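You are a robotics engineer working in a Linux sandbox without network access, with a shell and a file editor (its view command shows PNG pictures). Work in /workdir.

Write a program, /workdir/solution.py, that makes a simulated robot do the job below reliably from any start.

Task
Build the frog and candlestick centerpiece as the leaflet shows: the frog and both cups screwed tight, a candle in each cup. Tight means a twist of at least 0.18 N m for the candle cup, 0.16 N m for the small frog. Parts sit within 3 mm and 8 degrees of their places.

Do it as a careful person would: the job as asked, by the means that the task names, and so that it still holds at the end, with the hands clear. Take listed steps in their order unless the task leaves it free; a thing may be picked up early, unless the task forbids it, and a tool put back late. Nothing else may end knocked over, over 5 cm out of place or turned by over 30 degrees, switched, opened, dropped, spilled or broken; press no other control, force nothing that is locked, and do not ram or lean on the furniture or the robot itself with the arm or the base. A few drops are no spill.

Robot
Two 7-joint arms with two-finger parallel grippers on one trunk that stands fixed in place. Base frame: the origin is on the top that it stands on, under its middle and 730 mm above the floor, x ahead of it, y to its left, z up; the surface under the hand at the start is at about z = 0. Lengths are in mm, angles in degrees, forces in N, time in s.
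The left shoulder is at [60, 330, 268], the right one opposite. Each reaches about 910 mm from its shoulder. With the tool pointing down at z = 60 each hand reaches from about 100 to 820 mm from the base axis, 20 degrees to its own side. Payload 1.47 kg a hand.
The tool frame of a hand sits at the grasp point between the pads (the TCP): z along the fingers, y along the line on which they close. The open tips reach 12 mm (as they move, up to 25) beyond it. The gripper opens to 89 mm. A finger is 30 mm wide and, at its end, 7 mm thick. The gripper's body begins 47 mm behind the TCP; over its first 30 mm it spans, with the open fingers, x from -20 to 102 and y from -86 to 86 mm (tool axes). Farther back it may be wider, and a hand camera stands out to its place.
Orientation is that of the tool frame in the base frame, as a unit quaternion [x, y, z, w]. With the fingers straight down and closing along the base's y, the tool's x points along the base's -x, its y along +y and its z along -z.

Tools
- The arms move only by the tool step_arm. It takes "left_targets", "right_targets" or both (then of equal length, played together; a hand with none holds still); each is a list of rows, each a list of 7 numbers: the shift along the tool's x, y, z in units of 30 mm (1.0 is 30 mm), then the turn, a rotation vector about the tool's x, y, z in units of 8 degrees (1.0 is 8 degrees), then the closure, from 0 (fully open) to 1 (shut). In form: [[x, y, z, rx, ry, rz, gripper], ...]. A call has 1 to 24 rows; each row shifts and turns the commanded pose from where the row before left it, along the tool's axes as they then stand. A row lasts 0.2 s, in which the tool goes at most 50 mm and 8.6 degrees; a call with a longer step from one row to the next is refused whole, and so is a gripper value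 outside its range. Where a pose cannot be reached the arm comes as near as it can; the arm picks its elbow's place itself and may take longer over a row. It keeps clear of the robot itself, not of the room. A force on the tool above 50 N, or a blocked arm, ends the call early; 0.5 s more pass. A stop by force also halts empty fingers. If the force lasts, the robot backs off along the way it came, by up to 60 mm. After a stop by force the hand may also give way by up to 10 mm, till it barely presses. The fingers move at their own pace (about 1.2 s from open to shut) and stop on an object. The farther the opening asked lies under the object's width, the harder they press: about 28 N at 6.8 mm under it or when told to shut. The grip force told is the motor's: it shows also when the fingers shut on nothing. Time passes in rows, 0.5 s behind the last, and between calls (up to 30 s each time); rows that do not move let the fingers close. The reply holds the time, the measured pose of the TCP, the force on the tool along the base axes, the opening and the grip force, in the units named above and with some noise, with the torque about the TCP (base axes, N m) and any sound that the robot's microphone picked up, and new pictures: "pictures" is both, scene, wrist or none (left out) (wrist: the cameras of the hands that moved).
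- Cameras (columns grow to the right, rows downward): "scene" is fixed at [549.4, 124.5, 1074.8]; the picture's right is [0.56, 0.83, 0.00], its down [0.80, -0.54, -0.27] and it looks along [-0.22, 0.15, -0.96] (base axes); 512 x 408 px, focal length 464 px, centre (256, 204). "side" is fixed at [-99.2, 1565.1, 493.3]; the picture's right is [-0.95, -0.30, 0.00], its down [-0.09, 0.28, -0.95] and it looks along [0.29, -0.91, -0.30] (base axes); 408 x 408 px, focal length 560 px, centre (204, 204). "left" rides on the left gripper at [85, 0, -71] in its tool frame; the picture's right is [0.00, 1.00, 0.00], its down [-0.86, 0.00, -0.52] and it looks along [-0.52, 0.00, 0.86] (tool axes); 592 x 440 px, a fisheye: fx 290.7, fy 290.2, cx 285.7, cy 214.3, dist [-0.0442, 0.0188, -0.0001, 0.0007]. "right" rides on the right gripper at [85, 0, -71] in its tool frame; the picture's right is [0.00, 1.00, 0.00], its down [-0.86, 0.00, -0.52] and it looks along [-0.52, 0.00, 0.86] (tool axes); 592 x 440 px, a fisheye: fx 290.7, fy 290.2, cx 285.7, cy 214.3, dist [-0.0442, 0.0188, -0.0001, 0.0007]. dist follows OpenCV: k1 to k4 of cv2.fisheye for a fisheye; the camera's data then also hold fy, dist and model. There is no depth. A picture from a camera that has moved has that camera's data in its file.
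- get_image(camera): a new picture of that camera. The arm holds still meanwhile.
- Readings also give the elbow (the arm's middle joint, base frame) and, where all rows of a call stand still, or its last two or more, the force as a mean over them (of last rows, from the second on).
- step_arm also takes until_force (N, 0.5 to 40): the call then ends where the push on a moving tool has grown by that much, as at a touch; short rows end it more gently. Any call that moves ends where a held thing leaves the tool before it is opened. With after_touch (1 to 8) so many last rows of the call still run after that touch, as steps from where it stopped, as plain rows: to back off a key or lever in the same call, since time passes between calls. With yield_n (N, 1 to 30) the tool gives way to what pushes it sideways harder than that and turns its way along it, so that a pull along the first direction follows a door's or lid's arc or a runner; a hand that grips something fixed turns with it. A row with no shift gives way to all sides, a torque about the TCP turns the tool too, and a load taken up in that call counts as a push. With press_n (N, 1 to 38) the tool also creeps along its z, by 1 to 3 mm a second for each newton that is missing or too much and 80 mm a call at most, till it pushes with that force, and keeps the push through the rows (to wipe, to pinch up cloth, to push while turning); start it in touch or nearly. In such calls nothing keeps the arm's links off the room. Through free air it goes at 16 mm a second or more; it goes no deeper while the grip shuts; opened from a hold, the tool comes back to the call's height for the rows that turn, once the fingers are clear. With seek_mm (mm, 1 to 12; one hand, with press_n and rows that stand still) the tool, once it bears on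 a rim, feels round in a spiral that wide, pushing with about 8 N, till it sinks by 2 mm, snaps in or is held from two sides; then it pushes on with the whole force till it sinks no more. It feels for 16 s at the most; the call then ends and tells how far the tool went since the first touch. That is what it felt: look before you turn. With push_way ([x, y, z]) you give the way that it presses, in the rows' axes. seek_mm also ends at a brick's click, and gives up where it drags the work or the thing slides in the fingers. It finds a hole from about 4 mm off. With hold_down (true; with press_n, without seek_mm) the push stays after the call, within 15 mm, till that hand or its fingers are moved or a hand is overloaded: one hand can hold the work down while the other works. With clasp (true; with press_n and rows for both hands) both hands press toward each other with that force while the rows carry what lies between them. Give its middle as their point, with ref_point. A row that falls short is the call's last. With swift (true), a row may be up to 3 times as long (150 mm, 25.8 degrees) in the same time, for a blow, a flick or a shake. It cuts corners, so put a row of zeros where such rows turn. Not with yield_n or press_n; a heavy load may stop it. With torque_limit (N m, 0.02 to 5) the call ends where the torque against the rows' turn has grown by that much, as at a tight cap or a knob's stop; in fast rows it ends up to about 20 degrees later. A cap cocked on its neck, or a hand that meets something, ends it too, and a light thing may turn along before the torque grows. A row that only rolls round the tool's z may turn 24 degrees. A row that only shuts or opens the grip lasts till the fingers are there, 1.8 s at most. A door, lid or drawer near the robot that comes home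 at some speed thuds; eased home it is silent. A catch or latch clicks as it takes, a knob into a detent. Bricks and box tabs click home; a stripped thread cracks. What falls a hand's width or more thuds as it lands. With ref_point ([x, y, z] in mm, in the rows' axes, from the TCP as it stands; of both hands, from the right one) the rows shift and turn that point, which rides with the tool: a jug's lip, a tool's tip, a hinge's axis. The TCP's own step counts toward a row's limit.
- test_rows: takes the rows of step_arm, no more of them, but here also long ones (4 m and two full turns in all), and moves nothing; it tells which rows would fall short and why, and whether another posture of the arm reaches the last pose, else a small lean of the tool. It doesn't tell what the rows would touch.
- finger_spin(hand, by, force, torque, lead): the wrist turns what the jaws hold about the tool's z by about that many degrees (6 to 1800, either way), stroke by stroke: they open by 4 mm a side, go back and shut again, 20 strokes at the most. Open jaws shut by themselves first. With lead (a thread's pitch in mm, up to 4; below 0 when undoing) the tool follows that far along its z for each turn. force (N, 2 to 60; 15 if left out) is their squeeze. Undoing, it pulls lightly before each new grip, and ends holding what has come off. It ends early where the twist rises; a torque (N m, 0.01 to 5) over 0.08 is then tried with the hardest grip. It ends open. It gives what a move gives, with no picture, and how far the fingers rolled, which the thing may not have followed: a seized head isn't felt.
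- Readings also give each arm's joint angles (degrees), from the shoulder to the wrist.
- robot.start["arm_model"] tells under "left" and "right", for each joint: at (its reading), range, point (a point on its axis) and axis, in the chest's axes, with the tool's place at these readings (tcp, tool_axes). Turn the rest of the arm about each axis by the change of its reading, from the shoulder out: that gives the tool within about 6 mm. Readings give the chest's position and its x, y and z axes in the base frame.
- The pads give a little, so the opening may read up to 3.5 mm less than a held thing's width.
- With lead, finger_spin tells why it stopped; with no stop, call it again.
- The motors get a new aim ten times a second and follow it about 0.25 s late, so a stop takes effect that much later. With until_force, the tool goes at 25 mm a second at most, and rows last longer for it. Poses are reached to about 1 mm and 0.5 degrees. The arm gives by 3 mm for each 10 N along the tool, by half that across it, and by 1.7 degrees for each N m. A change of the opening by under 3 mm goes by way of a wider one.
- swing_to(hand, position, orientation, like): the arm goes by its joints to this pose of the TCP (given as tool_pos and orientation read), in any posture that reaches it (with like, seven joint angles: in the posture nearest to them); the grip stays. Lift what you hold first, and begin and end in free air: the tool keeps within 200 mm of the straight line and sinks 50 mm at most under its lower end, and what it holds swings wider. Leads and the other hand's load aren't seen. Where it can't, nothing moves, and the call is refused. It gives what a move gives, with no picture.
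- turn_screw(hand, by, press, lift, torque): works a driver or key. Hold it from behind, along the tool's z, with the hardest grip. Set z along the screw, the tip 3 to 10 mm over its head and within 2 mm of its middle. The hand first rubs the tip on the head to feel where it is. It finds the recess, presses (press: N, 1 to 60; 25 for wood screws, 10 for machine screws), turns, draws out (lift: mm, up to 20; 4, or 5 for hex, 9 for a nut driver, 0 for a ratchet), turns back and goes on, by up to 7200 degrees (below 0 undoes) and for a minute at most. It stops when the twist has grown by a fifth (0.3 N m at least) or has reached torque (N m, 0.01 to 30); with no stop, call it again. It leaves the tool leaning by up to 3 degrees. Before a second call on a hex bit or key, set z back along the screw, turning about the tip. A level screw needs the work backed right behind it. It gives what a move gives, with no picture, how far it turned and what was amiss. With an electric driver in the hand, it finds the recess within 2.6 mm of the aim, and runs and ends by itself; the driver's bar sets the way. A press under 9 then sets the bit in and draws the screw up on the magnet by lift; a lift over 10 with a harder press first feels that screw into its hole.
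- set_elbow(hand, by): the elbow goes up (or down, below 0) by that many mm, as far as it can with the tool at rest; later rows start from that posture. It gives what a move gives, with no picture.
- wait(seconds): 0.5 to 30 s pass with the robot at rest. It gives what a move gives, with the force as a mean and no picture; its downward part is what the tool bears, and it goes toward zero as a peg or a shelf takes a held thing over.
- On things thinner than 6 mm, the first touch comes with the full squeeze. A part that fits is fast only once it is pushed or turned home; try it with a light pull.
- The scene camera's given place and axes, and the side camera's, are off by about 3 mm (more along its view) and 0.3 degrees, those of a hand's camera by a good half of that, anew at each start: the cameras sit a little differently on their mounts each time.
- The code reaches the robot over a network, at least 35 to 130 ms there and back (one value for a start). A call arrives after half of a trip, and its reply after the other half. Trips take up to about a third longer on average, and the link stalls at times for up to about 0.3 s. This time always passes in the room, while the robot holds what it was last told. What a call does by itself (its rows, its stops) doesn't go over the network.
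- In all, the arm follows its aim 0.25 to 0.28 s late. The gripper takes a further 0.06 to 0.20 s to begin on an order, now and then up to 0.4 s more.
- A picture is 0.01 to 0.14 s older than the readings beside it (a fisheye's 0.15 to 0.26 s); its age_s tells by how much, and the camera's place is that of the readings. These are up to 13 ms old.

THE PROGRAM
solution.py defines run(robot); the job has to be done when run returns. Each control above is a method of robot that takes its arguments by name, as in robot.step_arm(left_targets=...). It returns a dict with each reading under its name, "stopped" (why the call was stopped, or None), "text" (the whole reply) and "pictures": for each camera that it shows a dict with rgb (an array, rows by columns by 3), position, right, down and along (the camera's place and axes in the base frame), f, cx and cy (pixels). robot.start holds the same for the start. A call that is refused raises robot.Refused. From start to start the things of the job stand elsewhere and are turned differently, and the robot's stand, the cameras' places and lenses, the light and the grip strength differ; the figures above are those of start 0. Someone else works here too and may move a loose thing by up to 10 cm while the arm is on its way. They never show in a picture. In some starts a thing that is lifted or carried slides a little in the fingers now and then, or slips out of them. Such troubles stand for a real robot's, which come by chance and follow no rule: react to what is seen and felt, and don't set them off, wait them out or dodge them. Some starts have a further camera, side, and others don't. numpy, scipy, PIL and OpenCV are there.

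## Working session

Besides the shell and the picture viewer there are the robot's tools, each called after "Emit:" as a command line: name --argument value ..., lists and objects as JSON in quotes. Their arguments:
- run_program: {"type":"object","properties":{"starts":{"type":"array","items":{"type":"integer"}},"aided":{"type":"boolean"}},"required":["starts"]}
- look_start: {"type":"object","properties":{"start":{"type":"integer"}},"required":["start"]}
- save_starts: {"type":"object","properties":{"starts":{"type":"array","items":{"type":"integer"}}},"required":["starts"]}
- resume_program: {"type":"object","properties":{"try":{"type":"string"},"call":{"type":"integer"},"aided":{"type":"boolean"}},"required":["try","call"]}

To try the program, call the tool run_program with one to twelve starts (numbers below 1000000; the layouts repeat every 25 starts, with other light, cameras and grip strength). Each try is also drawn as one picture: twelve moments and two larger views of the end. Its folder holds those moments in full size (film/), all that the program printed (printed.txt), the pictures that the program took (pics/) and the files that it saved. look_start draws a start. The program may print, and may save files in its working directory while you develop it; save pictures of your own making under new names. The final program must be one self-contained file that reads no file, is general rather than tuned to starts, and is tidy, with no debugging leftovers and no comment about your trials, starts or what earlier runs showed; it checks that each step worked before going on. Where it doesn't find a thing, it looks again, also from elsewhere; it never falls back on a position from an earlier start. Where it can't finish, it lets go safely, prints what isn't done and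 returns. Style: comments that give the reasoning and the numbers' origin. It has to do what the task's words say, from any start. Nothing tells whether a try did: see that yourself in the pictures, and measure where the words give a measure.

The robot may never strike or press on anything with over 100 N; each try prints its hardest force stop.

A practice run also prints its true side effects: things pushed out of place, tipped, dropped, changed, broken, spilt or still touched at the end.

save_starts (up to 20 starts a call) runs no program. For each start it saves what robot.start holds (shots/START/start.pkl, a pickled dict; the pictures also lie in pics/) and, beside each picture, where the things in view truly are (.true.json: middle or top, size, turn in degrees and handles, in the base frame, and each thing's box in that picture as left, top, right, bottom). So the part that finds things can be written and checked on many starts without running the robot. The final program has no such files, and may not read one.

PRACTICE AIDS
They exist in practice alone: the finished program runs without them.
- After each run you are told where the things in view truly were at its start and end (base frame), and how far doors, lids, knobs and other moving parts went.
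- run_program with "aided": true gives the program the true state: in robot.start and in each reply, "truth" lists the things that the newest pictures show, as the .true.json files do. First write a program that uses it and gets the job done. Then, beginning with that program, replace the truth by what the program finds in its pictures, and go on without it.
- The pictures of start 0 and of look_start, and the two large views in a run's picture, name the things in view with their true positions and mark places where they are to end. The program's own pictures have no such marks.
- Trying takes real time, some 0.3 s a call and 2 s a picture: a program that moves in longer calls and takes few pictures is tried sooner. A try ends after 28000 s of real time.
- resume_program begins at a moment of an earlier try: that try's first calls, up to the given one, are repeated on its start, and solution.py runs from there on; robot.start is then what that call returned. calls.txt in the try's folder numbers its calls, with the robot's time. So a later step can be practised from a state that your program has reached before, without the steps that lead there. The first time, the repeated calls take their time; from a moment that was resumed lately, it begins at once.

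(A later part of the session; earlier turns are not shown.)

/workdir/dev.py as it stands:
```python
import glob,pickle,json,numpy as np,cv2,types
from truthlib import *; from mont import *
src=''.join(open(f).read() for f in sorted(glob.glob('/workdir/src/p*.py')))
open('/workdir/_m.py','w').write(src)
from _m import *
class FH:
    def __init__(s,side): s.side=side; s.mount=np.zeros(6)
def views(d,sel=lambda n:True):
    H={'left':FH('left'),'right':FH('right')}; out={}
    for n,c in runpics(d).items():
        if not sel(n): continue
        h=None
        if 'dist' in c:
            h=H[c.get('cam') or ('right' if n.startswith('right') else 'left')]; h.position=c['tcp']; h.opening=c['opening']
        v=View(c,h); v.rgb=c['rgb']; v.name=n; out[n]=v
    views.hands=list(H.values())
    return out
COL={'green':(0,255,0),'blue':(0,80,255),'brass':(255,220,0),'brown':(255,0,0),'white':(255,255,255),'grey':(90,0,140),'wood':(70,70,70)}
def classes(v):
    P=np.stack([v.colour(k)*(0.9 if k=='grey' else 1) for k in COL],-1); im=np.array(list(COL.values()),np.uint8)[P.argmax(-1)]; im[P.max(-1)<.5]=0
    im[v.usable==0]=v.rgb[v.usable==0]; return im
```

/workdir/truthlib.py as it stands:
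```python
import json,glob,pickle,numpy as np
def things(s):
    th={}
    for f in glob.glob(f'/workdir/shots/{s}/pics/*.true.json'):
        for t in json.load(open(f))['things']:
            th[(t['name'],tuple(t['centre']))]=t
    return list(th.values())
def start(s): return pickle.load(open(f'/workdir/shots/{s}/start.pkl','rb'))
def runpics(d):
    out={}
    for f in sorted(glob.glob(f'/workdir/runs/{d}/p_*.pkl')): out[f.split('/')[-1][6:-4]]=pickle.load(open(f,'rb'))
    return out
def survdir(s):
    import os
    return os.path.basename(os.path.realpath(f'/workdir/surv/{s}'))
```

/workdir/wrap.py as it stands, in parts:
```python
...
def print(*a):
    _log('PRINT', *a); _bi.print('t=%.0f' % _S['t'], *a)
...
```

```bash
cd /workdir; sed -n 1,300p src/p5*.py
```

```text
# -------------------------------------------------------------------------------------- the job

# A held part: the middle of its underside in the tool frame, and the lean that sets it upright.
# A rough one isn't held exactly enough for a rod; it has to be stood on the table first.
Load = namedtuple("Load", "name foot lean rough", defaults=[False])
# How a hand gets to its work: gate is a pose at carrying height, hover is where it takes a look.
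Way = namedtuple("Way", "score hand gate hover goal load")

TIGHT = {"frog": 0.16, "candle cup": 0.18}  # N m, from the task
LIGHT_TOUCH = 3  # seven times the force reading's noise
TWISTS = range(-MOST_TWIST, MOST_TWIST + 1, 10)


class GiveUp(Exception):
    """The job can't be finished."""


def grasp(name, lean, reach=None):
    """How a part sits in the fingers when it is taken off the table at this lean. A leaning finger
    is lowest at one corner (15 mm from its middle), so the part is taken 6 mm inside that corner."""
    kind = KINDS[name]
    pad = np.array([9 * np.sign(lean), 0, finger_tip(kind.width)])
    height = (reach or kind.reach) + 6 * abs(np.sin(np.radians(lean)))
    return Load(name, pad - height * tool_axes(0, lean).T @ UP, lean)


def likeness(way, other):
    """1 for the same way, falling to 0 for one that is turned by 60 degrees or goes elsewhere."""
    if way.hand is not other.hand or apart(way.goal[0], other.goal[0]) > 40:
        return 0
    return ramp(np.linalg.norm(spin_of(way.goal[1].T @ other.goal[1])), 60, 0)


class Job:
    def __init__(self, robot):
        self.robot, self.hands = robot, [Hand(robot, side) for side in SHOULDERS]
        self.calibration, self.table, self.busy = Calibration(self.hands), None, None
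        self.tried = []  # the ways taken in this step
        self.last_seen = None  # where to begin the search for a part that is missing
        self.base_lost = self.base_searched = False

    # ---- getting about

    def carrying_height(self, load=None):
        """30 mm between the tallest thing and the finger tips, or the rim of a tilted load."""
        tallest = max(self.table.base.top(rod) for rod in RODS) if self.table else 0
        return max(270, tallest + 30 + (max(load.foot[2], 25) + 12 if load else 25))

    def holder(self):
        return next((hand for hand in self.hands if hand.load), None)

    def park(self, hand):
        self.travel(hand, hand.round_shoulder(90 * hand.outward, 380, 340, np.clip(hand.twist, -90, 90)))

    def call_up(self, hand):
        """One arm works at a time; the other waits out at its side."""
        if self.busy not in (None, hand):
            self.park(self.busy)
        self.busy = hand

    def roomiest_arc(self, hand, gate):
        arcs = [hand.arc(gate, pace) for pace in (1, 0.5, 2, 0.25, 4)]
        if self.table is None:
            return arcs[0]
        shape = hand_shape(hand.opening)
        return max(arcs, key=lambda arc: self.table.clearance(hand, *map(np.array, zip(*arc)), shape).min())

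    def travel(self, hand, gate, rest=0):
        hand.rise(self.carrying_height(hand.load))
        if hand.follow(self.roomiest_arc(hand, gate) + [gate] * rest):
            setback = Setback(hand.stopped)
            self.last_seen = hand.position
            if hand.position[0] < 200:  # the robot's own parts all stand behind the hand
                hand.go(hand.position + [70, 0, 0])
            raise setback

    def ways(self, hand, load, target, back, ignore, twists=TWISTS):
        """Every way for this hand to bring a load's foot to target, scored by the room it leaves.
        The last back mm run along the fingers toward a standing part, otherwise straight down."""
        azimuth, twists = bearing(target - hand.shoulder), np.array(twists)
        axes = np.array([tool_axes(azimuth + twist, load.lean) for twist in twists]).reshape(-1, 3, 3)
        goals = target - axes @ load.foot
        hovers = goals + back * (-axes[..., 2] if isinstance(ignore, Part) and ignore.upright else UP)
        usable = hand.reaches(goals, axes) & hand.reaches(hovers, axes)
        if not usable.any():
            return []
        twists, axes, goals, hovers = twists[usable], axes[usable], goals[usable], hovers[usable]
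        gates = hand.gates(hovers, self.carrying_height(load))
        stations = [(gates + share * (hovers - gates),
                     np.array([tool_axes(azimuth + twist, share * load.lean) for twist in twists]))
                    for share in (0, 0.25, 0.5, 0.75)]
        stations += [(hovers + share * (goals - hovers), axes) for share in (0, 0.4, 0.7, 1)]
        rim = circles([(RADIUS[load.name], 3)], load.foot, axes[0].T @ UP, 8)
        shape = np.vstack([hand_shape(wide(load.name)), np.column_stack([rim, np.full(8, -6)])])
        room = self.table.clearance(hand, *map(np.array, zip(*stations)), shape, ignore).min(0)
        scores = room + np.minimum(room - 3, 0) * 3 - np.abs(twists) / 60 - min(abs(load.lean), 25) / 4
        return [Way(score, hand, (gate, tool_axes(azimuth + twist)), (hover, turned), (goal, turned), load)
                for score, twist, gate, hover, goal, turned in zip(scores, twists, gates, hovers, goals, axes)]

    def choose(self, ways):
        """The best way that the arm can really follow; what has failed once counts for less."""
        ways = [way for way in ways if way.score > -20]
        for way in sorted(ways, key=lambda way: 4 * sum(likeness(way, old) for old in self.tried) - way.score)[:40]:
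            self.call_up(way.hand)
            if way.hand.can_follow(self.roomiest_arc(way.hand, way.gate)[::-3][::-1] + [way.hover, way.goal]):
                self.tried.append(way)
                return way
        raise Setback("no way there")

    @contextmanager
    def visit(self, ways):
        """Brings a hand to the hover pose of the best way and, come what may, back out again."""
        way = self.choose(ways)
        hand = way.hand
        if hand.load is None:
            hand.open_to(wide(way.load.name))
        self.travel(hand, way.gate)
        try:
            if hand.go(*way.hover, rest=2, **({"until_force": 2 * LIGHT_TOUCH} if way.score < 3 else {})):
                raise Setback(hand.stopped)
            yield way
        finally:
            self.last_seen = hand.position
            self.back_off(way)
            hand.go(way.gate[0], tool_axes(bearing(hand.aim[1][:, 0])))

    def back_off(self, way, rest=0):
        """Back to the hover pose's level, parallel to the way in."""
        hand, out = way.hand, unit(way.hover[0] - way.goal[0])
        to_go = (way.hover[0] - hand.aim[0]) @ out
        if to_go > 2:
            hand.go(hand.aim[0] + to_go * out, stride=20, rest=rest)

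    # ---- looking

    def sweep(self):
        """Pictures of the whole table: each hand swings out and back with its camera turned to
        one side and then to the other, so that every spot is seen from several directions."""
        views = []
        for hand in self.hands:
            self.call_up(hand)
            twist, azimuths = 90 * np.sign(hand.twist or 1), [90, 55, 20, -15, -50]
            if hand.load is None:
                hand.open_to(89)
            for azimuth, turned in ([(azimuth, twist) for azimuth in azimuths] + [(-50, 0)]
                                    + [(azimuth, -twist) for azimuth in azimuths[::-1]]):
                height = self.carrying_height(hand.load) + 20
                self.travel(hand, hand.round_shoulder(azimuth * hand.outward, 380, height, turned), rest=2)
                views.append(hand.look())
        return views

    def survey(self):
        for hand in self.hands:
            hand.rise(340)
        for hand in sorted(self.hands, key=lambda hand: -hand.outward * hand.polar(hand.aim)[0]):
            self.park(hand)
        names = [name for name, _ in STEPS]
        views = [View(self.robot.get_image(camera="scene")["pictures"]["scene"])] + self.sweep()
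        sighted = sight_parts(views, set(names))
        for part in take_stock(sighted, names):
            for view in views:
                self.calibration.add(view, part)
        self.calibration.solve()
        for view in views[1:]:
            view.remount(view.hand.mount)
        base = find_base(views, {rod: [] for rod in RODS}) or find_base(self.sweep(), {rod: [] for rod in RODS})
        if base is None:
            raise GiveUp("the base was not found")
        parts = take_stock([fit_part(views, part.name, part.foot, 6) for part in sighted], names)
        self.table = Table(views, base, parts)

    def unclaimed(self, sighted, least, but=None):
        """The first of these sightings that isn't something on the list already."""
        return next((part for part in sighted if part.score > least
                     and self.table.gaps(part.middle(), None, but) > 4), None)

    def check_neighbours(self, view, target):
        """Someone may have moved a part near the hand's way. True if one is now elsewhere."""
        moved = False
        for index, part in enumerate(self.table.parts):
            if (part is not target and part.upright and apart(part.foot, view.tcp) < 200
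                    and in_view(view, part.name, part.foot, 0.9) and fit_part([view], part.name, part.foot, 5).score < 0.3):
                found = self.unclaimed(sight_parts([view], [part.name]), 0.6, part)
                if found and 8 < apart(found.foot, part.foot) < 130:
                    self.table.parts[index], moved = found, True
        return moved

    def look_round(self, near):
        """Pictures of a place from three sides."""
        hand = min(self.hands, key=lambda hand: abs(apart(near, hand.shoulder) - 350))
        self.call_up(hand)
        if hand.load is None:
            hand.open_to(89)
        azimuth = np.clip(bearing(near - hand.shoulder) * hand.outward, -55, 100) * hand.outward
        radius = np.clip(apart(near, hand.shoulder) - 40, 280, 420)
        views, side = [], np.sign(hand.twist or 1)
        for twist in (100 * side, 0, -100 * side):
            self.travel(hand, hand.round_shoulder(azimuth, radius, self.carrying_height(hand.load), twist), rest=2)
            views.append(hand.look())
        return views

    def look_for(self, name):
        """Searches where the part was last seen, then everywhere. True if it is on the list again."""
        views = self.look_round(self.last_seen)
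        part = self.unclaimed(sight_parts(views, [name]), 0.55)
        part = part or self.unclaimed(sight_parts(views + self.sweep(), [name]), 0.55)
        if part:
            self.table.parts.append(part)
        return part is not None

    def track_base(self, view, least):
        """Screwing and feeling push the base about a little. False if it is gone."""
        base = self.table.base
        fits = [base.refit([view], 6)]
        if fits[0][1] < least + 0.1:
            fits += [Base(base.middle + along * heading(base.yaw), base.yaw + turned, base.stacks).refit([view], 6)
                     for along in (-12, 0, 12) for turned in range(-16, 17, 4)]
        fit, score = max(fits, key=lambda fit: fit[1])
        if score > least:
            self.table.base = fit
        return score > least

    def look_for_base(self):
        old = self.table.base
        views = self.look_round(old.middle)
        base = find_base(views, old.stacks) or find_base(views + self.sweep(), old.stacks)
        if base is None:
            raise GiveUp("the base was not found")
        self.table.base, self.base_lost, self.base_searched = base, False, True

    def locate(self, view, part):
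        """Corrects a standing part's place from a close picture. False if it doesn't stand there."""
        seen = fit_part([view], part.name, part.foot, 10)
        if seen.score < FAIR_FIT:
            return False
        if apart(seen.foot, part.foot) > 4:
            part.place = seen.foot.copy()
        part.foot = find_plinth(view, seen.foot) if part.name == "frog" else seen.foot
        self.calibration.add(view, part)
        pixel = find_bore(view, part.name, part.foot) if part.name in THREADED else None
        if pixel is not None:
            part.foot = view.on_level(pixel, part.foot[2] + HEIGHT[part.name]) - HEIGHT[part.name] * UP
        return True

    def still_there(self, view, part):
        """In the hand's shade colours are unsure. 40 % or more of a part's edge shows, under 5 % without it."""
        self.calibration.add(view, part)
        return match([(view, *close_edges(view, part.name, part.foot))], LEVEL_SHIFTS, [4, 4])[1][0] > 0.22

    def look_at_load(self, hand):
        """A picture with the load masked out. If the load has slid down in the fingers, its edges
        fit clearly better lower down, and it is taken to hang there from now on."""
        view, load = hand.look(), hand.load
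        down = -tool_axes(0, load.lean).T @ UP
        axis, fits = -view.tool @ down, []
        for drop in (0, *range(-12, 28, 4)):
            edges = close_edges(view, load.name, view.tcp + view.tool @ (load.foot + drop * down), axis)
            step, share = match([(view, *edges)], [shift(-axis), shift(view.tool[:, 1])], [2.2, 1.5])
            fits.append((share[0], drop + step[0]))
        share, drop = max(fits)
        if share > max(fits[0][0] + 0.1, 0.35):
            hand.load = load._replace(foot=load.foot + drop * down)
        view.paint(view.usable, load.name, view.tcp + view.tool @ hand.load.foot, axis, 0)
        return view

    # ---- taking and setting down

    def rod_ways(self, hand, load, rod):
        if load.rough or (load.name in SCREWED and abs(load.lean) > 2):
            return []
        lowest = self.lowest(load, rod)
        # For screwing the wrist begins wound up, so that it can start the thread in one go.
        return self.ways(hand, load, self.table.base.rod(rod, lowest), self.table.base.top(rod) + 60 - lowest,
                         rod, (100, 110, 120) if load.name in SCREWED else TWISTS)

    def lowest(self, load, rod):
        """How low the load can be taken: to its seat, or till the rod's tip is 4 mm from the palm."""
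        return max(self.table.base.seat(rod), RODS[rod][1] - (load.foot[2] + 43))

    def ways_to(self, part, rod):
        """Ways to take a standing part; leaning ones only where an upright hand has little room."""
        ways, name = [], part.name
        for hand in self.hands:
            for lean in (0, 10, 15, 20, 25, -10, -15, -20, -25):
                load = grasp(name, lean)
                found = self.ways(hand, load, part.foot, HEIGHT[name] - KINDS[name].reach + 40, part)
                # Setting a part down on the way is a detour, and so is a change of arms.
                cost = 8 * (bool(found) and not self.rod_ways(hand, load, rod)) + (hand is not self.busy)
                ways += [way._replace(score=way.score - cost) for way in found]
                if lean == 0 and any(way.score - cost > 11 for way in found):
                    break
        return ways

    def pick(self, name, rod):
        table = self.table
        options = [(way, part) for part in table.parts if part.name == name for way in self.ways_to(part, rod)]
        with self.visit([way for way, _ in options]) as way:
            part = next(part for option, part in options if option is way)
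```

```bash
cd /workdir; sed -n 300,600p src/p5*.py; cat trace.py wrap.py exp_drop.py vlib.py
```

```text
            part = next(part for option, part in options if option is way)
            hand, (goal, axes), planned = way.hand, way.goal, part.foot.copy()
            view = hand.look()
            neighbour_moved = self.check_neighbours(view, part)
            if not self.locate(view, part):
                table.parts.remove(part)
                raise Setback(f"the {name} is not where it was")
            if neighbour_moved or apart(part.foot, planned) > 5:
                raise Setback("something has been moved")
            self.reach_round(hand, goal + part.foot - planned, axes)
            view = hand.look()
            if not self.still_there(view, part):
                raise Setback(f"the {name} is not between the fingers")
            hand.fingers(0)
            # A wider grip has caught the part askew, such as the frog by its head.
            if not -4 < hand.opening - KINDS[name].width < 2.5:
                hand.fingers(wide(name))
                raise Setback(f"the {name} does not sit right in the grip")
            # The jaws centre a round part; along the pads it stays where it stood.
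            foot = (part.foot - hand.position) @ hand.axes * [1, 0, 1]
            if name == "frog":
                pushed = find_plinth(hand.look(), part.foot) - find_plinth(view, part.foot)
                foot = (part.foot + pushed - hand.position) @ hand.axes
            self.take_up(hand, part, way.load._replace(foot=foot))

    def reach_round(self, hand, goal, axes):
        """Feels its way down round a part; the last 6 mm go in small steps."""
        if (hand.go(goal + 6 * unit(hand.aim[0] - goal), axes, until_force=LIGHT_TOUCH)
                or hand.settle(goal, axes, 0.7, until_force=2 * LIGHT_TOUCH)):
            raise Setback("the fingers did not get round the part")

    def take_up(self, hand, part, load):
        hand.load = load
        self.table.parts.remove(part)
        self.calibration.solve()
        hand.go(hand.aim[0] + 4 * UP)

    def check_load(self):
        """Takes note if the load has slipped out, or slid so far that a narrower part is gripped."""
        hand = self.holder()
        if hand and not hand.holds():
            hand.fingers(0)
            print(f"the {hand.load.name} has slipped")
            hand.load = hand.load._replace(rough=True) if hand.opening > 8 else None

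    def set_down(self, hand, rod=None):
        """Stands the load on a free spot from where an upright hand can take it to its rod."""
        load, table = hand.load, self.table
        takers = [taker for taker in self.hands if rod is None or self.rod_ways(taker, grasp(load.name, 0), rod)]
        spots = [spot for spot in table.free_spots(table.base.middle)
                 if any(250 < apart(spot, taker.shoulder) < 600 for taker in takers)
                 and 250 < apart(spot, hand.shoulder) < 640 and spot[0] > 130]
        with self.visit([way for spot in spots[:40:5] for way in self.ways(hand, load, spot, 60, None)]) as way:
            self.look_at_load(hand)
            goal, axes = way.goal
            spot = goal + axes @ load.foot
            goal = spot - axes @ hand.load.foot
            if not (hand.go(goal + 8 * UP, until_force=LIGHT_TOUCH)
                    or hand.settle(goal + 5 * UP, axes, 1, until_force=LIGHT_TOUCH)):
                hand.go(goal - 8 * UP, stride=1.5, until_force=2)
            if not hand.holds() or hand.underside() > 12:
                raise Setback(f"the {load.name} did not get down to the table")
            table.parts.append(Part(load.name, (hand.position + hand.axes @ hand.load.foot) * [1, 1, 0]))
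            hand.let_go()

    # ---- fitting

    def line_up(self, hand, rod, axes):
        """From the hover pose to 4 mm over the rod's tip or the cup's rim, looking twice on the way."""
        table, mouth = self.table, self.table.base.top(rod)

        def holding_at(height):
            return table.base.rod(rod, height) - axes @ hand.load.foot

        # A base that has just been found from three sides needs less proof.
        self.base_lost = not self.track_base(self.look_at_load(hand), FAIR_FIT - 0.1 * self.base_searched)
        if self.base_lost:
            raise Setback("the base is not where it was")
        if (hand.go(holding_at(mouth + 9), axes, until_force=LIGHT_TOUCH)
                or hand.settle(holding_at(mouth + 4), axes, until_force=LIGHT_TOUCH)):
            raise Setback("something is in the way above the rod")
        # From so close the hand hides much of the base, which fitted a moment ago.
        if not self.track_base(self.look_at_load(hand), FAIR_FIT - 0.1):
            raise Setback("the base does not show as it should")
        if np.linalg.norm(holding_at(mouth + 4) - hand.position) > 1.5:
            hand.settle(holding_at(mouth + 4), axes, until_force=LIGHT_TOUCH)

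    def lower(self, hand, height, stride, force):
        """Lowers the load's underside to this height or till it touches, giving way sideways."""
        drop = hand.underside() - height
        return drop > 1 and hand.go(hand.aim[0] - drop * UP, stride=stride, until_force=force, yield_n=1.5)

    def enter(self, hand, mouth):
        """Gets the hole over the rod, or the candle into the cup. A first touch is often only the
        hole's edge, which a second push gets past; after that the hand feels round for the hole."""
        def on_rim():
            return hand.holds() and hand.underside() > mouth - 3.2

        hand.go(hand.aim[0] - 12 * UP, stride=2, until_force=LIGHT_TOUCH)
        if on_rim():
            self.lower(hand, mouth - 8, 1.5, LIGHT_TOUCH + 1)
        if on_rim():
            hand.follow([hand.aim] * 3, press_n=5, seek_mm=5, push_way=(-hand.axes.T @ UP).tolist())
        return not on_rim()

    def slide_home(self, hand, rod):
        """Takes the load down as far as the hand can go; the rest of the way it falls by itself.
        Where it gets to its seat, the touch there also proves the height of the stack below."""
        lowest = self.lowest(hand.load, rod)
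        seated = lowest == self.table.base.seat(rod)
        for force in (6, 10):
            touched = self.lower(hand, lowest - 7 * seated, 4, force)
            if not hand.holds() or hand.underside() < lowest + 5:
                break
        else:
            raise Setback(f"the {hand.load.name} does not go down")
        if seated and hand.holds() and not touched and hand.underside() < lowest - 5:
            print(f"the stack on the {rod} rod is lower than it should be")

    def screw(self, hand):
        """Starts the thread, makes it tight and lets go."""
        start, name = hand.aim, hand.load.name
        hand.follow([(start[0], start[1] @ turn("z", 10 * row)) for row in range(1, 23)],
                    press_n=4, torque_limit=0.15, yield_n=2)
        # A thread that has caught holds against a light pull.
        if not hand.go(hand.aim[0] + 8 * UP, stride=1, until_force=LIGHT_TOUCH) or not hand.holds():
            raise Setback("the thread has not caught")
        hand.load = None
        for _ in range(6):
            # Half as much again as is asked for; at twice as much the base turns on the table.
            reply = self.robot.finger_spin(hand=hand.side, by=1800, force=15, torque=1.5 * TIGHT[name], lead=0.9)
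            hand.read(reply, resync=True)
            hand.open_to(hand.opening)
            if "torque asked for" in (hand.stopped or "") and self.resists(hand, 1.2 * TIGHT[name]):
                if abs(hand.twist) > 120:  # the last joint needs some slack for the way up
                    hand.go(hand.aim[0], hand.aim[1] @ turn("z", 50 * np.sign(hand.twist)))
                return
        raise GiveUp(f"the {name} does not get tight")

    def resists(self, hand, torque):
        """A second, slow try of the twist with a new grip, which a passing jolt can't fool."""
        opening = hand.opening
        hand.fingers(0)
        start = hand.aim
        resisted = hand.follow([(start[0], start[1] @ turn("z", row)) for row in range(1, 11)], torque_limit=torque)
        hand.fingers(opening)
        return resisted

    def fit(self, hand, ways, rod):
        """Puts the load on its rod. True if it then holds there by its thread, or is seen there."""
        name = hand.load.name
        with self.visit(ways) as way:
            self.line_up(hand, rod, way.goal[1])
            entered = self.enter(hand, self.table.base.top(rod))
            if not hand.holds() or not (entered or name in SCREWED):
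                raise Setback(f"the {name} did not go on")
            if name in SCREWED:
                self.screw(hand)
            else:
                self.slide_home(hand, rod)
                hand.let_go()
            self.back_off(way, rest=2)
            view = hand.look()
        if name in SCREWED or self.shows([view], name, rod):
            self.table.base.stacks[rod].append(name)
            self.track_base(view, FAIR_FIT)
            return True
        return False

    def shows(self, views, name, rod):
        """A part in its place fills half of its outline or more with its colour."""
        foot = self.table.base.rod(rod, self.table.base.seat(rod))
        return max(colour_shares(view, name, foot)[0] for view in views) > 0.35

    # ---- the steps

    def advance(self, name, rod):
        """Does the next thing that this step needs. True once the part is in its place."""
        table = self.table
        self.check_load()
        if self.base_lost:
            self.look_for_base()
        if hand := self.holder():
            if ways := self.rod_ways(hand, hand.load, rod):
                return self.fit(hand, ways, rod)
            self.set_down(hand, rod)
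            return False
        loose, fitted = [part.name for part in table.parts], sum(table.base.stacks.values(), [])
        if (loose + fitted).count(name) < [step[0] for step in STEPS].count(name):
            over_rod = apart(self.last_seen, table.base.rod(rod, 0)) < 40 and name not in SCREWED and self.tried
            if not self.look_for(name):
                # Last held over the rod and nowhere else to be seen, it may be where it belongs.
                if over_rod and self.shows(self.look_round(table.base.rod(rod, 0)), name, rod):
                    table.base.stacks[rod].append(name)
                    return True
                if name not in loose:
                    raise GiveUp(f"the {name} was not found")
        self.pick(name, rod)
        return False

    def do_step(self, name, rod):
        self.tried, self.last_seen, self.base_searched = [], self.table.base.middle, False
        misses = 0
        for _ in range(24):
            try:
                if self.advance(name, rod):
                    return
            except Setback as setback:
                print(f"{name}: {setback}")
                hand = self.holder()
                misses = misses + 1 if hand else 0
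                if misses == 3:  # the grip itself may be at fault
                    hand.load, misses = hand.load._replace(rough=True), 0
        raise GiveUp(f"the {name} could not be put on the {rod} rod")

    def stand_clear(self):
        """Sets down whatever is still held and takes the hand away from the work."""
        for _ in range(4):
            try:
                self.check_load()
                if hand := self.holder():
                    self.set_down(hand)
                if self.busy:
                    self.park(self.busy)
                return
            except (Setback, self.robot.Refused) as setback:
                print(f"standing clear: {setback}")


def run(robot):
    job, to_do = Job(robot), list(STEPS)
    try:
        job.survey()
        while to_do:
            job.do_step(*to_do[0])
            to_do.pop(0)
    except (GiveUp, Setback, robot.Refused) as trouble:
        print(f"Stopped: {trouble}")
    job.stand_clear()
    print("Not done: " + ", ".join(f"{name} on the {rod} rod" for name, rod in to_do) if to_do else "Done.")
_ENTER = 'do_step pick fit set_down stand_up screw look_for look_for_base slide_home'.split()
_RESULT = 'choose locate unclaimed still_there shows enter resists'.split()

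# ======== development wrapper (not part of the final program) ========
import pickle as _pk, time as _tm, traceback as _tb, builtins as _bi, sys as _sys
np.set_printoptions(precision=1, suppress=True, linewidth=200)
_S = dict(n=0, t=0.0, pics=0, depth=0, t0=_tm.time())
def _log(*a):
    with open('log.txt', 'a') as f: _bi.print('%4d %6.1f' % (_S['n'], _S['t']), *a, file=f)
def print(*a):
    _log('PRINT', *a); _bi.print('t=%.0f' % _S['t'], *a)
def _fmt(x):
    if isinstance(x, Part): return 'Part(%s %s %.2f%s)' % (x.name, x.middle()[:2], x.score, '' if x.upright else ' tilt %.0f az %.0f' % (np.degrees(np.arccos(x.axis[2])), bearing(x.axis)))
    if isinstance(x, Base): return 'Base(%s %.2f)' % (x.middle[:2], x.yaw)
    if isinstance(x, Way): return 'Way(%.1f %s goal %s yaw %.0f lean %.0f)' % (x.score, x.hand.side, x.goal[0], bearing(x.goal[1][:, 0]), x.load.lean)
    if isinstance(x, Hand): return x.side + ('' if x.load is None else '[%s %s %.1f]%s' % (*x.load[:3], '~' * x.load.rough))
    if isinstance(x, View): return 'pic%s' % getattr(x, 'number', '?')
    if isinstance(x, (list, tuple)): return '(' + ', '.join(map(_fmt, x)) + ')' if len(x) < 7 else '[%d]' % len(x)
    if isinstance(x, (float, np.floating)): return '%.2f' % x
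    if isinstance(x, np.ndarray) and x.size == 1: return '%.2f' % x.item()
    if isinstance(x, np.ndarray) and x.shape == (3, 3): return 'R'
    return str(x)
def _trace(owner, name, enter=False):
    f = getattr(owner, name) if owner else globals()[name]
    def g(*a, **k):
        txt = name + ' ' + ' '.join(_fmt(x) for x in a if not isinstance(x, Job))
        if enter: _log('>>', txt, '(real %.0f)' % (_tm.time() - _S['t0']) if name == 'do_step' else ''); return f(*a, **k)
        r = f(*a, **k); _log('  =', txt, '->', _fmt(r)); return r
    setattr(owner, name, g) if owner else globals().__setitem__(name, g)
class _Robot:
    def __init__(s, r): s.r = r; s.start = r.start; s.Refused = r.Refused
    def __getattr__(s, name):
        def call(**k):
            r = getattr(s.r, name)(**k); _S['n'] += 1; _S['t'] = r.get('time_s', _S['t'])
            if name == 'get_image': _S['truth'] = r.get('truth'); return r
            ex = [l[:230] for l in r['text'].split('\n') if l and not l.startswith(('left_', 'right_', 'chest', 'time_s', 'head pan', 'left joints allow', 'right joints allow'))]
            if name == 'test_rows':
                if 'every row' not in r['text']: _log('   test', ex)
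                return r
            side = k.get('hand') or ('left' if 'left_targets' in k else 'right')
            opts = {a: (b if not isinstance(b, list) else len(b)) for a, b in k.items() if a not in ('pictures', 'hand')}
            _S['tq'] = r[side + '_torque'][2]
            if side + '_tool_pos' in r:
                _log('   ', side[0], name[:4], ' '.join('%s=%s' % (a.replace(side + '_targets', 'n'), b) for a, b in opts.items()), np.array(r[side + '_tool_pos']), 'F', np.array(r[side + '_ft_force']),
                     'T%.2f' % r[side + '_torque'][2], 'op', r[side + '_opening'], r[side + '_finger_force'], 'q', np.array(r[side + '_joint angles']).round().astype(int)[[2, 6]], ex or '')
            return r
        return call
_view_init = View.__init__
def _vi(s, picture, hand=None):
    _view_init(s, picture, hand); _S['pics'] += 1; s.number = n = _S['pics']
    d = {k: v for k, v in picture.items() if k != 'rgb'}; d['png'] = cv2.imencode('.png', picture['rgb'])[1]; d['by'] = _sys._getframe(2).f_code.co_name; d['t'] = _S['t']; d['truth'] = _S.get('truth')
    if hand: d.update(cam=hand.side, tcp=hand.position, opening=hand.opening, mount=hand.mount, load=hand.load and tuple(hand.load))
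    J = _S.get('job')
    if J and J.table: d.update(base=(J.table.base.middle, J.table.base.yaw), stacks={k: list(v) for k, v in J.table.base.stacks.items()}, parts=[(p.name, p.foot, p.axis) for p in J.table.parts])
    _pk.dump(d, open('v_%03d.pkl' % n, 'wb'))
View.__init__ = _vi
_job_init = Job.__init__
def _ji(s, r): _job_init(s, r); _S['job'] = s
Job.__init__ = _ji
for _n in _ENTER:
    if hasattr(Job, _n): _trace(Job, _n, True)
for _n in _RESULT:
    if hasattr(Job, _n): _trace(Job, _n)
_tb0 = Job.track_base
def _tb1(s, v, least):
    r = _tb0(s, v, least); _log('  = track', _fmt(v), r, _fmt(s.table.base), '%.2f' % s.table.base.refit([v], 1)[1], _truth(('three-rod base',))); return r
Job.track_base = _tb1
def _truth(names, near=None):
    return ['%s %s yaw %s tilt %s' % (t['name'], t['centre'], t.get('yaw'), t.get('tilt')) for t in (_S.get('truth') or []) if t['name'] in names and (near is None or apart(t['centre'], near) < 40)]
_ml0 = Job.look_at_load
def _ml1(s, hand):
    old = hand.load; v = _ml0(s, hand)
    if hand.load is not old: _log('  SLID', _fmt(v), old.foot, hand.load.foot)
    for t in _S.get('truth') or []:
        if t['name'].endswith(hand.load.name) and np.linalg.norm(t['centre'] - hand.position) < 60:
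            up = v.tool @ tool_axes(0, hand.load.lean).T @ UP
            _log('  TRUE in hand', t['name'], (np.array(t['centre']) - v.tcp - up * t['size'][2] / 2) @ v.tool - hand.load.foot, 'tilt', t.get('tilt'))
    return v
Job.look_at_load = _ml1
_solve = Calibration.solve
def _so(s): _solve(s); _log('  mounts', *[np.array2string(h.mount, precision=2) for h in s.hands])
Calibration.solve = _so
_run = run
def run(robot):
    try: _run(_Robot(robot))
    except Exception: _log(_tb.format_exc()); raise
    finally: _log('real %.0f s' % (_tm.time() - _S['t0']))
def _exp(robot):
    job = Job(robot); job.survey()
    seed = int(abs(robot.start['right_tool_pos'][0] * 10) + abs(robot.start['left_tool_pos'][1] * 10)); rng = np.random.default_rng(seed)
    for name in rng.permutation(list(KINDS))[:6]:
        name = str(name); job.tried = []
        for _ in range(3):
            try: job.pick(name, 'middle'); break
            except Setback as e: print(name, e)
        hand = job.holder()
        if not hand: continue
        mode = rng.integers(3)
        if mode == 0: hand.fingers(hand.opening + 5)
        elif mode == 1:
            hand.go(hand.aim[0] - 100 * UP); hand.open_to(hand.opening + 5); hand.go(hand.aim[0] + 100 * UP)
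        else:
            to = unit((job.table.base.middle - hand.aim[0]) * [1, 1, 0])
            hand.go(hand.aim[0] - 0 * to); hand.open_to(hand.opening + 5); at = hand.position; hand.go(hand.aim[0] + 120 * to, stride=40)
        at = hand.position if mode < 2 else at + 40 * to
        hand.load = None
        _log('DROP', name, 'mode', mode, 'at', at)
        try:
            views = job.look_round(at)
            tr = [t for t in _S['truth'] or [] if t['name'].endswith(name) and all(apart(t['centre'], p.middle()) > 12 for p in job.table.parts if p.name == name)]
            _log('DROPPED', name, [v.number for v in views], tr)
            if tr:
                c = np.array(tr[0]['centre'])
                if apart(c, at) > 130 and c[2] > -5 and on_table(c):
                    views = job.look_round(c); _log('DROPPED2', name, [v.number for v in views], [t for t in _S['truth'] if t['name'] == tr[0]['name']])
                job.table.parts.append(Part(name, c - [HEIGHT[name] / 2, 0, 0], axis=np.array([1., 0, 0])))
        except Setback as e: print(name, e)
def run(robot):
    try: _exp(_Robot(robot))
    except Exception: _log(_tb.format_exc()); raise
import pickle, cv2, numpy as np, glob, types, re
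import dev
from dev import *
import _m as M
def raw(run, n):
    d = pickle.load(open('/workdir/runs/%s/v_%03d.pkl' % (run, n), 'rb')); d['rgb'] = cv2.imdecode(d.pop('png'), 1); return d
def load(run, n, mount=None):
    d = raw(run, n); h = None
    if 'cam' in d:
        h = types.SimpleNamespace(position=d['tcp'], opening=d['opening'], mount=d['mount'] if mount is None else mount, side=d['cam'], load=d['load'] and M.Load(*d['load']))
    v = M.View({k: x for k, x in d.items() if k in ('rgb','position','right','down','along','f','fy','cx','cy','dist','model')}, h); v.d = d; v.rgb = d['rgb']; v.n = n
    return v
def count(run): return len(glob.glob('/workdir/runs/%s/v_*.pkl' % run))
def dots(im, px, col=(255,0,0), s=1):
    for p in px*s + (s-1)/2: cv2.circle(im, (int(round(p[0]*16)), int(round(p[1]*16))), 16, col, -1, cv2.LINE_AA, 4)
def sheet(ims, path, cols=3):
    h=max(i.shape[0] for i in ims); w=max(i.shape[1] for i in ims); rows=(len(ims)+cols-1)//cols
    out=np.zeros((rows*h, cols*w,3),np.uint8)
    for k,i in enumerate(ims): out[k//cols*h:k//cols*h+i.shape[0], k%cols*w:k%cols*w+i.shape[1]]=i
    cv2.imwrite(path, out[...,::-1])
def lab(im, t):
    im=im.copy(); cv2.putText(im,t,(4,16),0,0.5,(255,255,0),1,cv2.LINE_AA); return im
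if __name__=='__main__':
    import sys
    run=sys.argv[1]; ns=[int(a) for a in sys.argv[2:]]
    sheet([lab(raw(run,n)['rgb'],'%s %d t=%.0f'%(run,n,raw(run,n)['t'])) for n in ns],'/workdir/view/s.png',2 if len(ns)<5 else 3)
```

```bash
cd /workdir; for d in runs/023_*; do echo "== $d"; grep -E "DROP" $d/log.txt | python3 -c "
import sys,re,ast
for l in sys.stdin:
    if ' DROP ' in l: print('  ', l[12:].strip(), end=' => ')
    else:
        m=re.search(r'(DROPPED2?) (.*?) (\[[\d, ]*\]) (.*)',l)
        tr=ast.literal_eval(m.group(4))
        print(m.group(1)[7:], m.group(3), [(t['centre'],t.get('tilt'),t.get('yaw')) for t in tr])
"; done
```

```text
== runs/023_start14
   DROP finial ball mode 2 at [ 526.3 -330.4  268.5] =>  [26, 27, 28] [([537.0, -368.0, 25.0], 0, 87.0)]
   DROP finial collar mode 1 at [428.6 341.5 269.4] =>  [31, 32, 33] [([440.0, 460.0, 5.0], 0, -52.0)]
   DROP round foot mode 2 at [499.1 357.  270.1] =>  [36, 37, 38] [([563.0, 379.0, 9.0], 180, 130.0)]
   DROP ball bead mode 2 at [436.7 -96.7 270.1] =>  [41, 42, 43] [([357.0, -172.0, 15.0], 0, 84.0)]
   DROP spool spindle mode 1 at [388.9 237.6 268.5] =>  [46, 47, 48] [([467.0, 374.0, 15.0], 90, 150.0)]
2 [49, 50, 51] [([467.0, 374.0, 15.0], 90, 150.0)]
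   DROP spacer ring mode 1 at [277.5 231.7 270.5] =>  [54, 55, 56] [([281.0, 261.0, 5.0], 180, -62.0)]
== runs/023_start15
   DROP ball bead mode 2 at [240.5 127.9 267.2] =>  [26, 27, 28] [([183.0, 107.0, 16.0], 163, 37.0)]
   DROP spacer ring mode 1 at [283.3 -65.6 268.6] =>  [31, 32, 33] [([253.0, -80.0, 5.0], 180, -173.0)]
   DROP finial ball mode 2 at [206.1  13.5 271.7] =>  [36, 37, 38] [([207.0, 24.0, 25.0], 0, 80.0)]
   DROP candle mode 2 at [ 288.5 -110.7  289.8] =>  [41, 42, 43] [([211.0, -118.0, 11.0], 90, 105.0)]
   DROP drip pan mode 1 at [ 476.5 -246.2  270.6] =>  [46, 47, 48] [([482.0, -242.0, 6.0], 0, 177.0)]
   DROP finial collar mode 0 at [266.1 201.2 270.8] =>  [51, 52, 53] [([270.0, 197.0, 5.0], 0, -41.0)]
== runs/023_start16
   DROP round foot mode 0 at [134.8 559.6 270.7] =>  [26, 27, 28] [([87.0, 585.0, 9.0], 180, 119.0)]
   DROP candle cup mode 2 at [379.2 291.7 269.7] =>  [31, 32, 33] []
   DROP tapered stem mode 1 at [289.4 258.  269.3] =>  [36, 37, 38] [([176.0, 208.0, 11.0], 0, 78.0)]
   DROP finial collar mode 2 at [257.  445.2 271.2] =>  [41, 42, 43] [([250.0, 465.0, 5.0], 0, 156.0)]
   DROP ball bead mode 0 at [397.7 564.1 269.9] =>  [46, 47, 48] [([205.0, 751.0, 15.0], 180, 21.0)]
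2 [49, 50, 51] [([518.0, -260.0, 15.0], 0, -176.0), ([205.0, 751.0, 15.0], 180, 21.0)]
   DROP finial ball mode 0 at [ 172.8 -120.2  271.3] =>  [54, 55, 56] [([221.0, -54.0, 25.0], 0, 21.0)]
== runs/023_start17
   DROP ball bead mode 2 at [297.6 208.3 269.9] =>  [26, 27, 28] [([373.0, 220.0, 17.0], 127, 173.0)]
   DROP finial collar mode 0 at [288.6 257.7 269.7] =>  [31, 32, 33] [([265.0, 9.0, 5.0], 0, 150.0)]
2 [34, 35, 36] [([265.0, 9.0, 5.0], 0, 150.0)]
   DROP vase spindle mode 0 at [ 218.6 -202.6  269.5] =>  [39, 40, 41] [([142.0, -226.0, 16.0], 99, -26.0)]
   DROP finial ball mode 2 at [ 521.1 -311.3  272.1] =>  [44, 45, 46] [([688.0, -464.0, 28.0], 82, -89.0)]
2 [47, 48, 49] [([688.0, -464.0, 28.0], 82, -89.0)]
   DROP spool spindle mode 2 at [164.6  86.8 270.8] =>  [52, 53, 54] [([288.0, -103.0, 15.0], 0, 154.0)]
2 [55, 56, 57] [([288.0, -103.0, 15.0], 0, 154.0)]
   DROP drip pan mode 0 at [ 459.4 -256.6  269.6] =>  [60, 61, 62] [([462.0, -252.0, 6.0], 0, 144.0)]
== runs/023_start18
   DROP finial ball mode 0 at [ 501.4 -671.1  270.9] =>  [26, 27, 28] [([441.0, -719.0, 25.0], 180, -72.0)]
   DROP frog mode 1 at [ 252.2 -651.5  268.7] =>  [32, 33, 34] []
   DROP spool spindle mode 2 at [206.1 -72.6 270.5] =>  [37, 38, 39] [([215.0, -55.0, 15.0], 0, -22.0)]
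   DROP ball bead mode 2 at [ 274.2 -540.9  270.5] =>  [42, 43, 44] [([301.0, -505.0, 15.0], 180, 10.0)]
   DROP finial foot mode 1 at [ 142.5 -555.6  272.5] =>  [47, 48, 49] [([146.0, -563.0, 9.0], 0, -104.0)]
   DROP round foot mode 1 at [ 353.8 -641.1  270.3] =>  [52, 53, 54] [([363.0, -638.0, 9.0], 0, 61.0)]
== runs/023_start19
   DROP finial foot mode 0 at [ 287.3 -408.2  269.3] =>  [26, 27, 28] [([306.0, -408.0, 9.0], 0, 10.0)]
   DROP ball bead mode 1 at [476.7 177.8 270.4] =>  [31, 32, 33] [([433.0, 215.0, 15.0], 180, -83.0)]
   DROP vase spindle mode 0 at [383.5 147.7 271.3] =>  [36, 37, 38] [([587.0, 171.0, 16.0], 99, -59.0)]
2 [39, 40, 41] [([587.0, 171.0, 16.0], 99, -59.0), ([433.0, -235.0, 26.0], 0, 146.0)]
   DROP finial ball mode 2 at [ 357.1 -382.5  270.7] =>  [44, 45, 46] [([360.0, -388.0, 25.0], 0, 17.0)]
   DROP candle cup mode 2 at [271.  -31.3 269.7] =>  [49, 50, 51] []
   DROP drip pan mode 2 at [ 537.1 -419.7  270.3] =>  [54, 55, 56] [([558.0, -457.0, 6.0], 0, 9.0)]
== runs/023_start2
   DROP finial collar mode 1 at [130.6 128.2 269.8] =>  [26, 27, 28] [([87.0, 61.0, 16.0], 180, -41.0)]
   DROP finial ball mode 2 at [ 383.7 -191.7  270.9] =>  [31, 32, 33] [([552.0, -559.0, 28.0], 114, -179.0)]
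2 [34, 35, 36] [([552.0, -559.0, 28.0], 114, -179.0)]
   DROP drip pan mode 1 at [ 523.8 -344.9  269.9] =>  [39, 40, 41] [([533.0, -384.0, 6.0], 0, 97.0)]
   DROP round foot mode 0 at [ 192.9 -177.6  270.1] =>  [44, 45, 46] [([193.0, -178.0, 9.0], 0, -122.0)]
   DROP ball bead mode 2 at [ 464.2 -243.3  270.7] =>  [49, 50, 51] [([563.0, -293.0, 17.0], 141, -27.0)]
   DROP vase spindle mode 0 at [250.8  34.6 270.4] =>  [54, 55, 56] [([287.0, 18.0, 22.0], 60, -118.0)]
== runs/023_start20
   DROP round foot mode 0 at [ 295.7 -368.5  270. ] =>  [26, 27, 28] [([293.0, -382.0, 9.0], 0, -167.0)]
   DROP finial ball mode 1 at [ 215.3 -515.5  268.7] =>  [31, 32, 33] [([212.0, -522.0, 28.0], 35, 29.0)]
   DROP spool spindle mode 1 at [246.  161.7 270.4] =>  [36, 37, 38] [([248.0, 168.0, 15.0], 0, 59.0)]
   DROP frog mode 0 at [ 370.4 -383.7  272. ] =>  [43, 44, 45] []
   DROP finial foot mode 0 at [ 532.9 -419.8  270.4] =>  [48, 49, 50] [([533.0, -416.0, 9.0], 0, -58.0)]
== runs/023_start21
   DROP vase spindle mode 1 at [256.7 -28.3 270.8] =>  [26, 27, 28] [([243.0, -187.0, 26.0], 0, -139.0)]
2 [29, 30, 31] [([491.0, 382.0, 26.0], 0, -114.0), ([243.0, -187.0, 26.0], 0, -139.0)]
   DROP candle cup mode 2 at [300.1 330.4 270.8] =>  [34, 35, 36] []
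   DROP drip pan mode 0 at [192.2 102.4 264.4] =>  [39, 40, 41] [([196.0, 104.0, 6.0], 0, 27.0)]
   DROP spacer ring mode 0 at [207.  -96.6 269.2] =>  [44, 45, 46] [([205.0, -97.0, 5.0], 0, -162.0)]
   DROP finial foot mode 2 at [163.  -68.1 269.9] =>  [49, 50, 51] [([266.0, -11.0, 9.0], 180, 42.0)]
   DROP finial collar mode 1 at [302.5 315.7 269.5] =>  [54, 55, 56] [([320.0, 322.0, 5.0], 180, -169.0)]
== runs/023_start22
   DROP tapered stem mode 1 at [204.9 -27.9 267.9] =>  [26, 27, 28] [([197.0, -33.0, 11.0], 0, 176.0)]
   DROP spacer ring mode 2 at [457.6  22.2 270.5] =>  [31, 32, 33] [([476.0, 38.0, 5.0], 0, -80.0)]
   DROP candle mode 1 at [ 268.8 -281.3  287.5] =>  [36, 37, 38] [([216.0, -264.0, 11.0], 90, -107.0)]
   DROP frog mode 1 at [372.1  43.1 270.9] =>  [42, 43, 44] []
   DROP ball bead mode 2 at [542.3  93.7 274.9] =>  [47, 48, 49] [([502.0, 62.0, 15.0], 180, -110.0)]
   DROP finial collar mode 1 at [ 127.4 -112.1  269.3] =>  [52, 53, 54] [([142.0, -114.0, 5.0], 0, -122.0)]
== runs/023_start23
   DROP finial collar mode 2 at [184.  -35.7 269.8] =>  [26, 27, 28] [([156.0, -12.0, 5.0], 180, -76.0)]
   DROP vase spindle mode 0 at [ 417.7 -317.2  272.5] =>  [31, 32, 33] [([420.0, -104.0, 27.0], 36, 14.0)]
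2 [34, 35, 36] [([466.0, 168.0, 26.0], 0, -3.0), ([420.0, -104.0, 27.0], 36, 14.0)]
   DROP finial foot mode 0 at [131.6 -91.9 268.7] =>  [39, 40, 41] [([136.0, -87.0, 9.0], 0, -113.0)]
   DROP spacer ring mode 1 at [129.9 -46.1 274.7] =>  [44, 45, 46] []
   DROP round foot mode 2 at [ 284.4 -162.7  269.7] =>  [50, 51, 52] []
== runs/023_start24
   DROP candle cup mode 2 at [218.9  76.5 271. ] =>  [26, 27, 28] []
   DROP round foot mode 0 at [ 354.2 -236.4  271.7] =>  [31, 32, 33] [([351.0, -235.0, 9.0], 0, -10.0)]
   DROP candle mode 2 at [ 249.2 -130.6  287.4] =>  [37, 38, 39] [([202.0, -84.0, 11.0], 90, 32.0)]
   DROP spacer ring mode 1 at [405.6   3.8 270.5] =>  [42, 43, 44] [([378.0, 29.0, 5.0], 180, -141.0)]
   DROP ball bead mode 0 at [ 387.3 -350.3  270.5] =>  [47, 48, 49] [([393.0, -224.0, 17.0], 137, 160.0)]
```

```bash
cd /workdir; ls runs | tr '\n' ' '; echo; grep -l -i "slipped\|left the tool\|leaves the tool\|no longer" runs/*/log.txt; grep -h -i -B6 -A12 "has slipped" runs/021*/log.txt | cut -c1-260 | head -80
```

```text
003_start0 004_start0 005_start0 006_start0 006_start17 006_start22 006_start24 006_start3 006_start6 007_start2 008_start0 009_start0 010_start0 011_start0 012_start0 013_start0 014_start0 015_start0 016_start0 017_start1 017_start10 017_start11 017_start12 017_start13 017_start14 017_start2 017_start4 017_start5 017_start7 017_start8 017_start9 018_start15 018_start16 018_start18 018_start19 018_start20 018_start21 018_start23 019_start0 019_start1 019_start2 020_start0 020_start1 021_start10 021_start11 021_start12 021_start13 021_start2 021_start3 021_start4 021_start5 021_start6 021_start7 021_start8 021_start9 022_start11 023_start14 023_start15 023_start16 023_start17 023_start18 023_start19 023_start2 023_start20 023_start21 023_start22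 023_start23 023_start24 
runs/021_start13/log.txt
```

```bash
cd /workdir; cat t_sheet.py; cat dev.py; python3 t_sheet.py 023_start18:33 023_start20:44 023_start22:43 023_start16:32 023_start19:50 023_start21:35 023_start24:27 023_start23:45 023_start23:51
```

```text
from vlib import *
import sys
ims=[]
for a in sys.argv[1:]:
    run,n=a.split(':'); run=run if '_' in run else '021_start'+run
    ims.append(lab(raw(run,int(n))['rgb'],a))
sheet(ims,'view/s.png',3 if len(ims)>4 else 2)
import glob,pickle,json,numpy as np,cv2,types
from truthlib import *; from mont import *
src=''.join(open(f).read() for f in sorted(glob.glob('/workdir/src/p*.py')))
open('/workdir/_m.py','w').write(src)
from _m import *
class FH:
    def __init__(s,side): s.side=side; s.mount=np.zeros(6)
def views(d,sel=lambda n:True):
    H={'left':FH('left'),'right':FH('right')}; out={}
    for n,c in runpics(d).items():
        if not sel(n): continue
        h=None
        if 'dist' in c:
            h=H[c.get('cam') or ('right' if n.startswith('right') else 'left')]; h.position=c['tcp']; h.opening=c['opening']
        v=View(c,h); v.rgb=c['rgb']; v.name=n; out[n]=v
    views.hands=list(H.values())
    return out
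COL={'green':(0,255,0),'blue':(0,80,255),'brass':(255,220,0),'brown':(255,0,0),'white':(255,255,255),'grey':(90,0,140),'wood':(70,70,70)}
def classes(v):
    P=np.stack([v.colour(k)*(0.9 if k=='grey' else 1) for k in COL],-1); im=np.array(list(COL.values()),np.uint8)[P.argmax(-1)]; im[P.max(-1)<.5]=0
    im[v.usable==0]=v.rgb[v.usable==0]; return im
```

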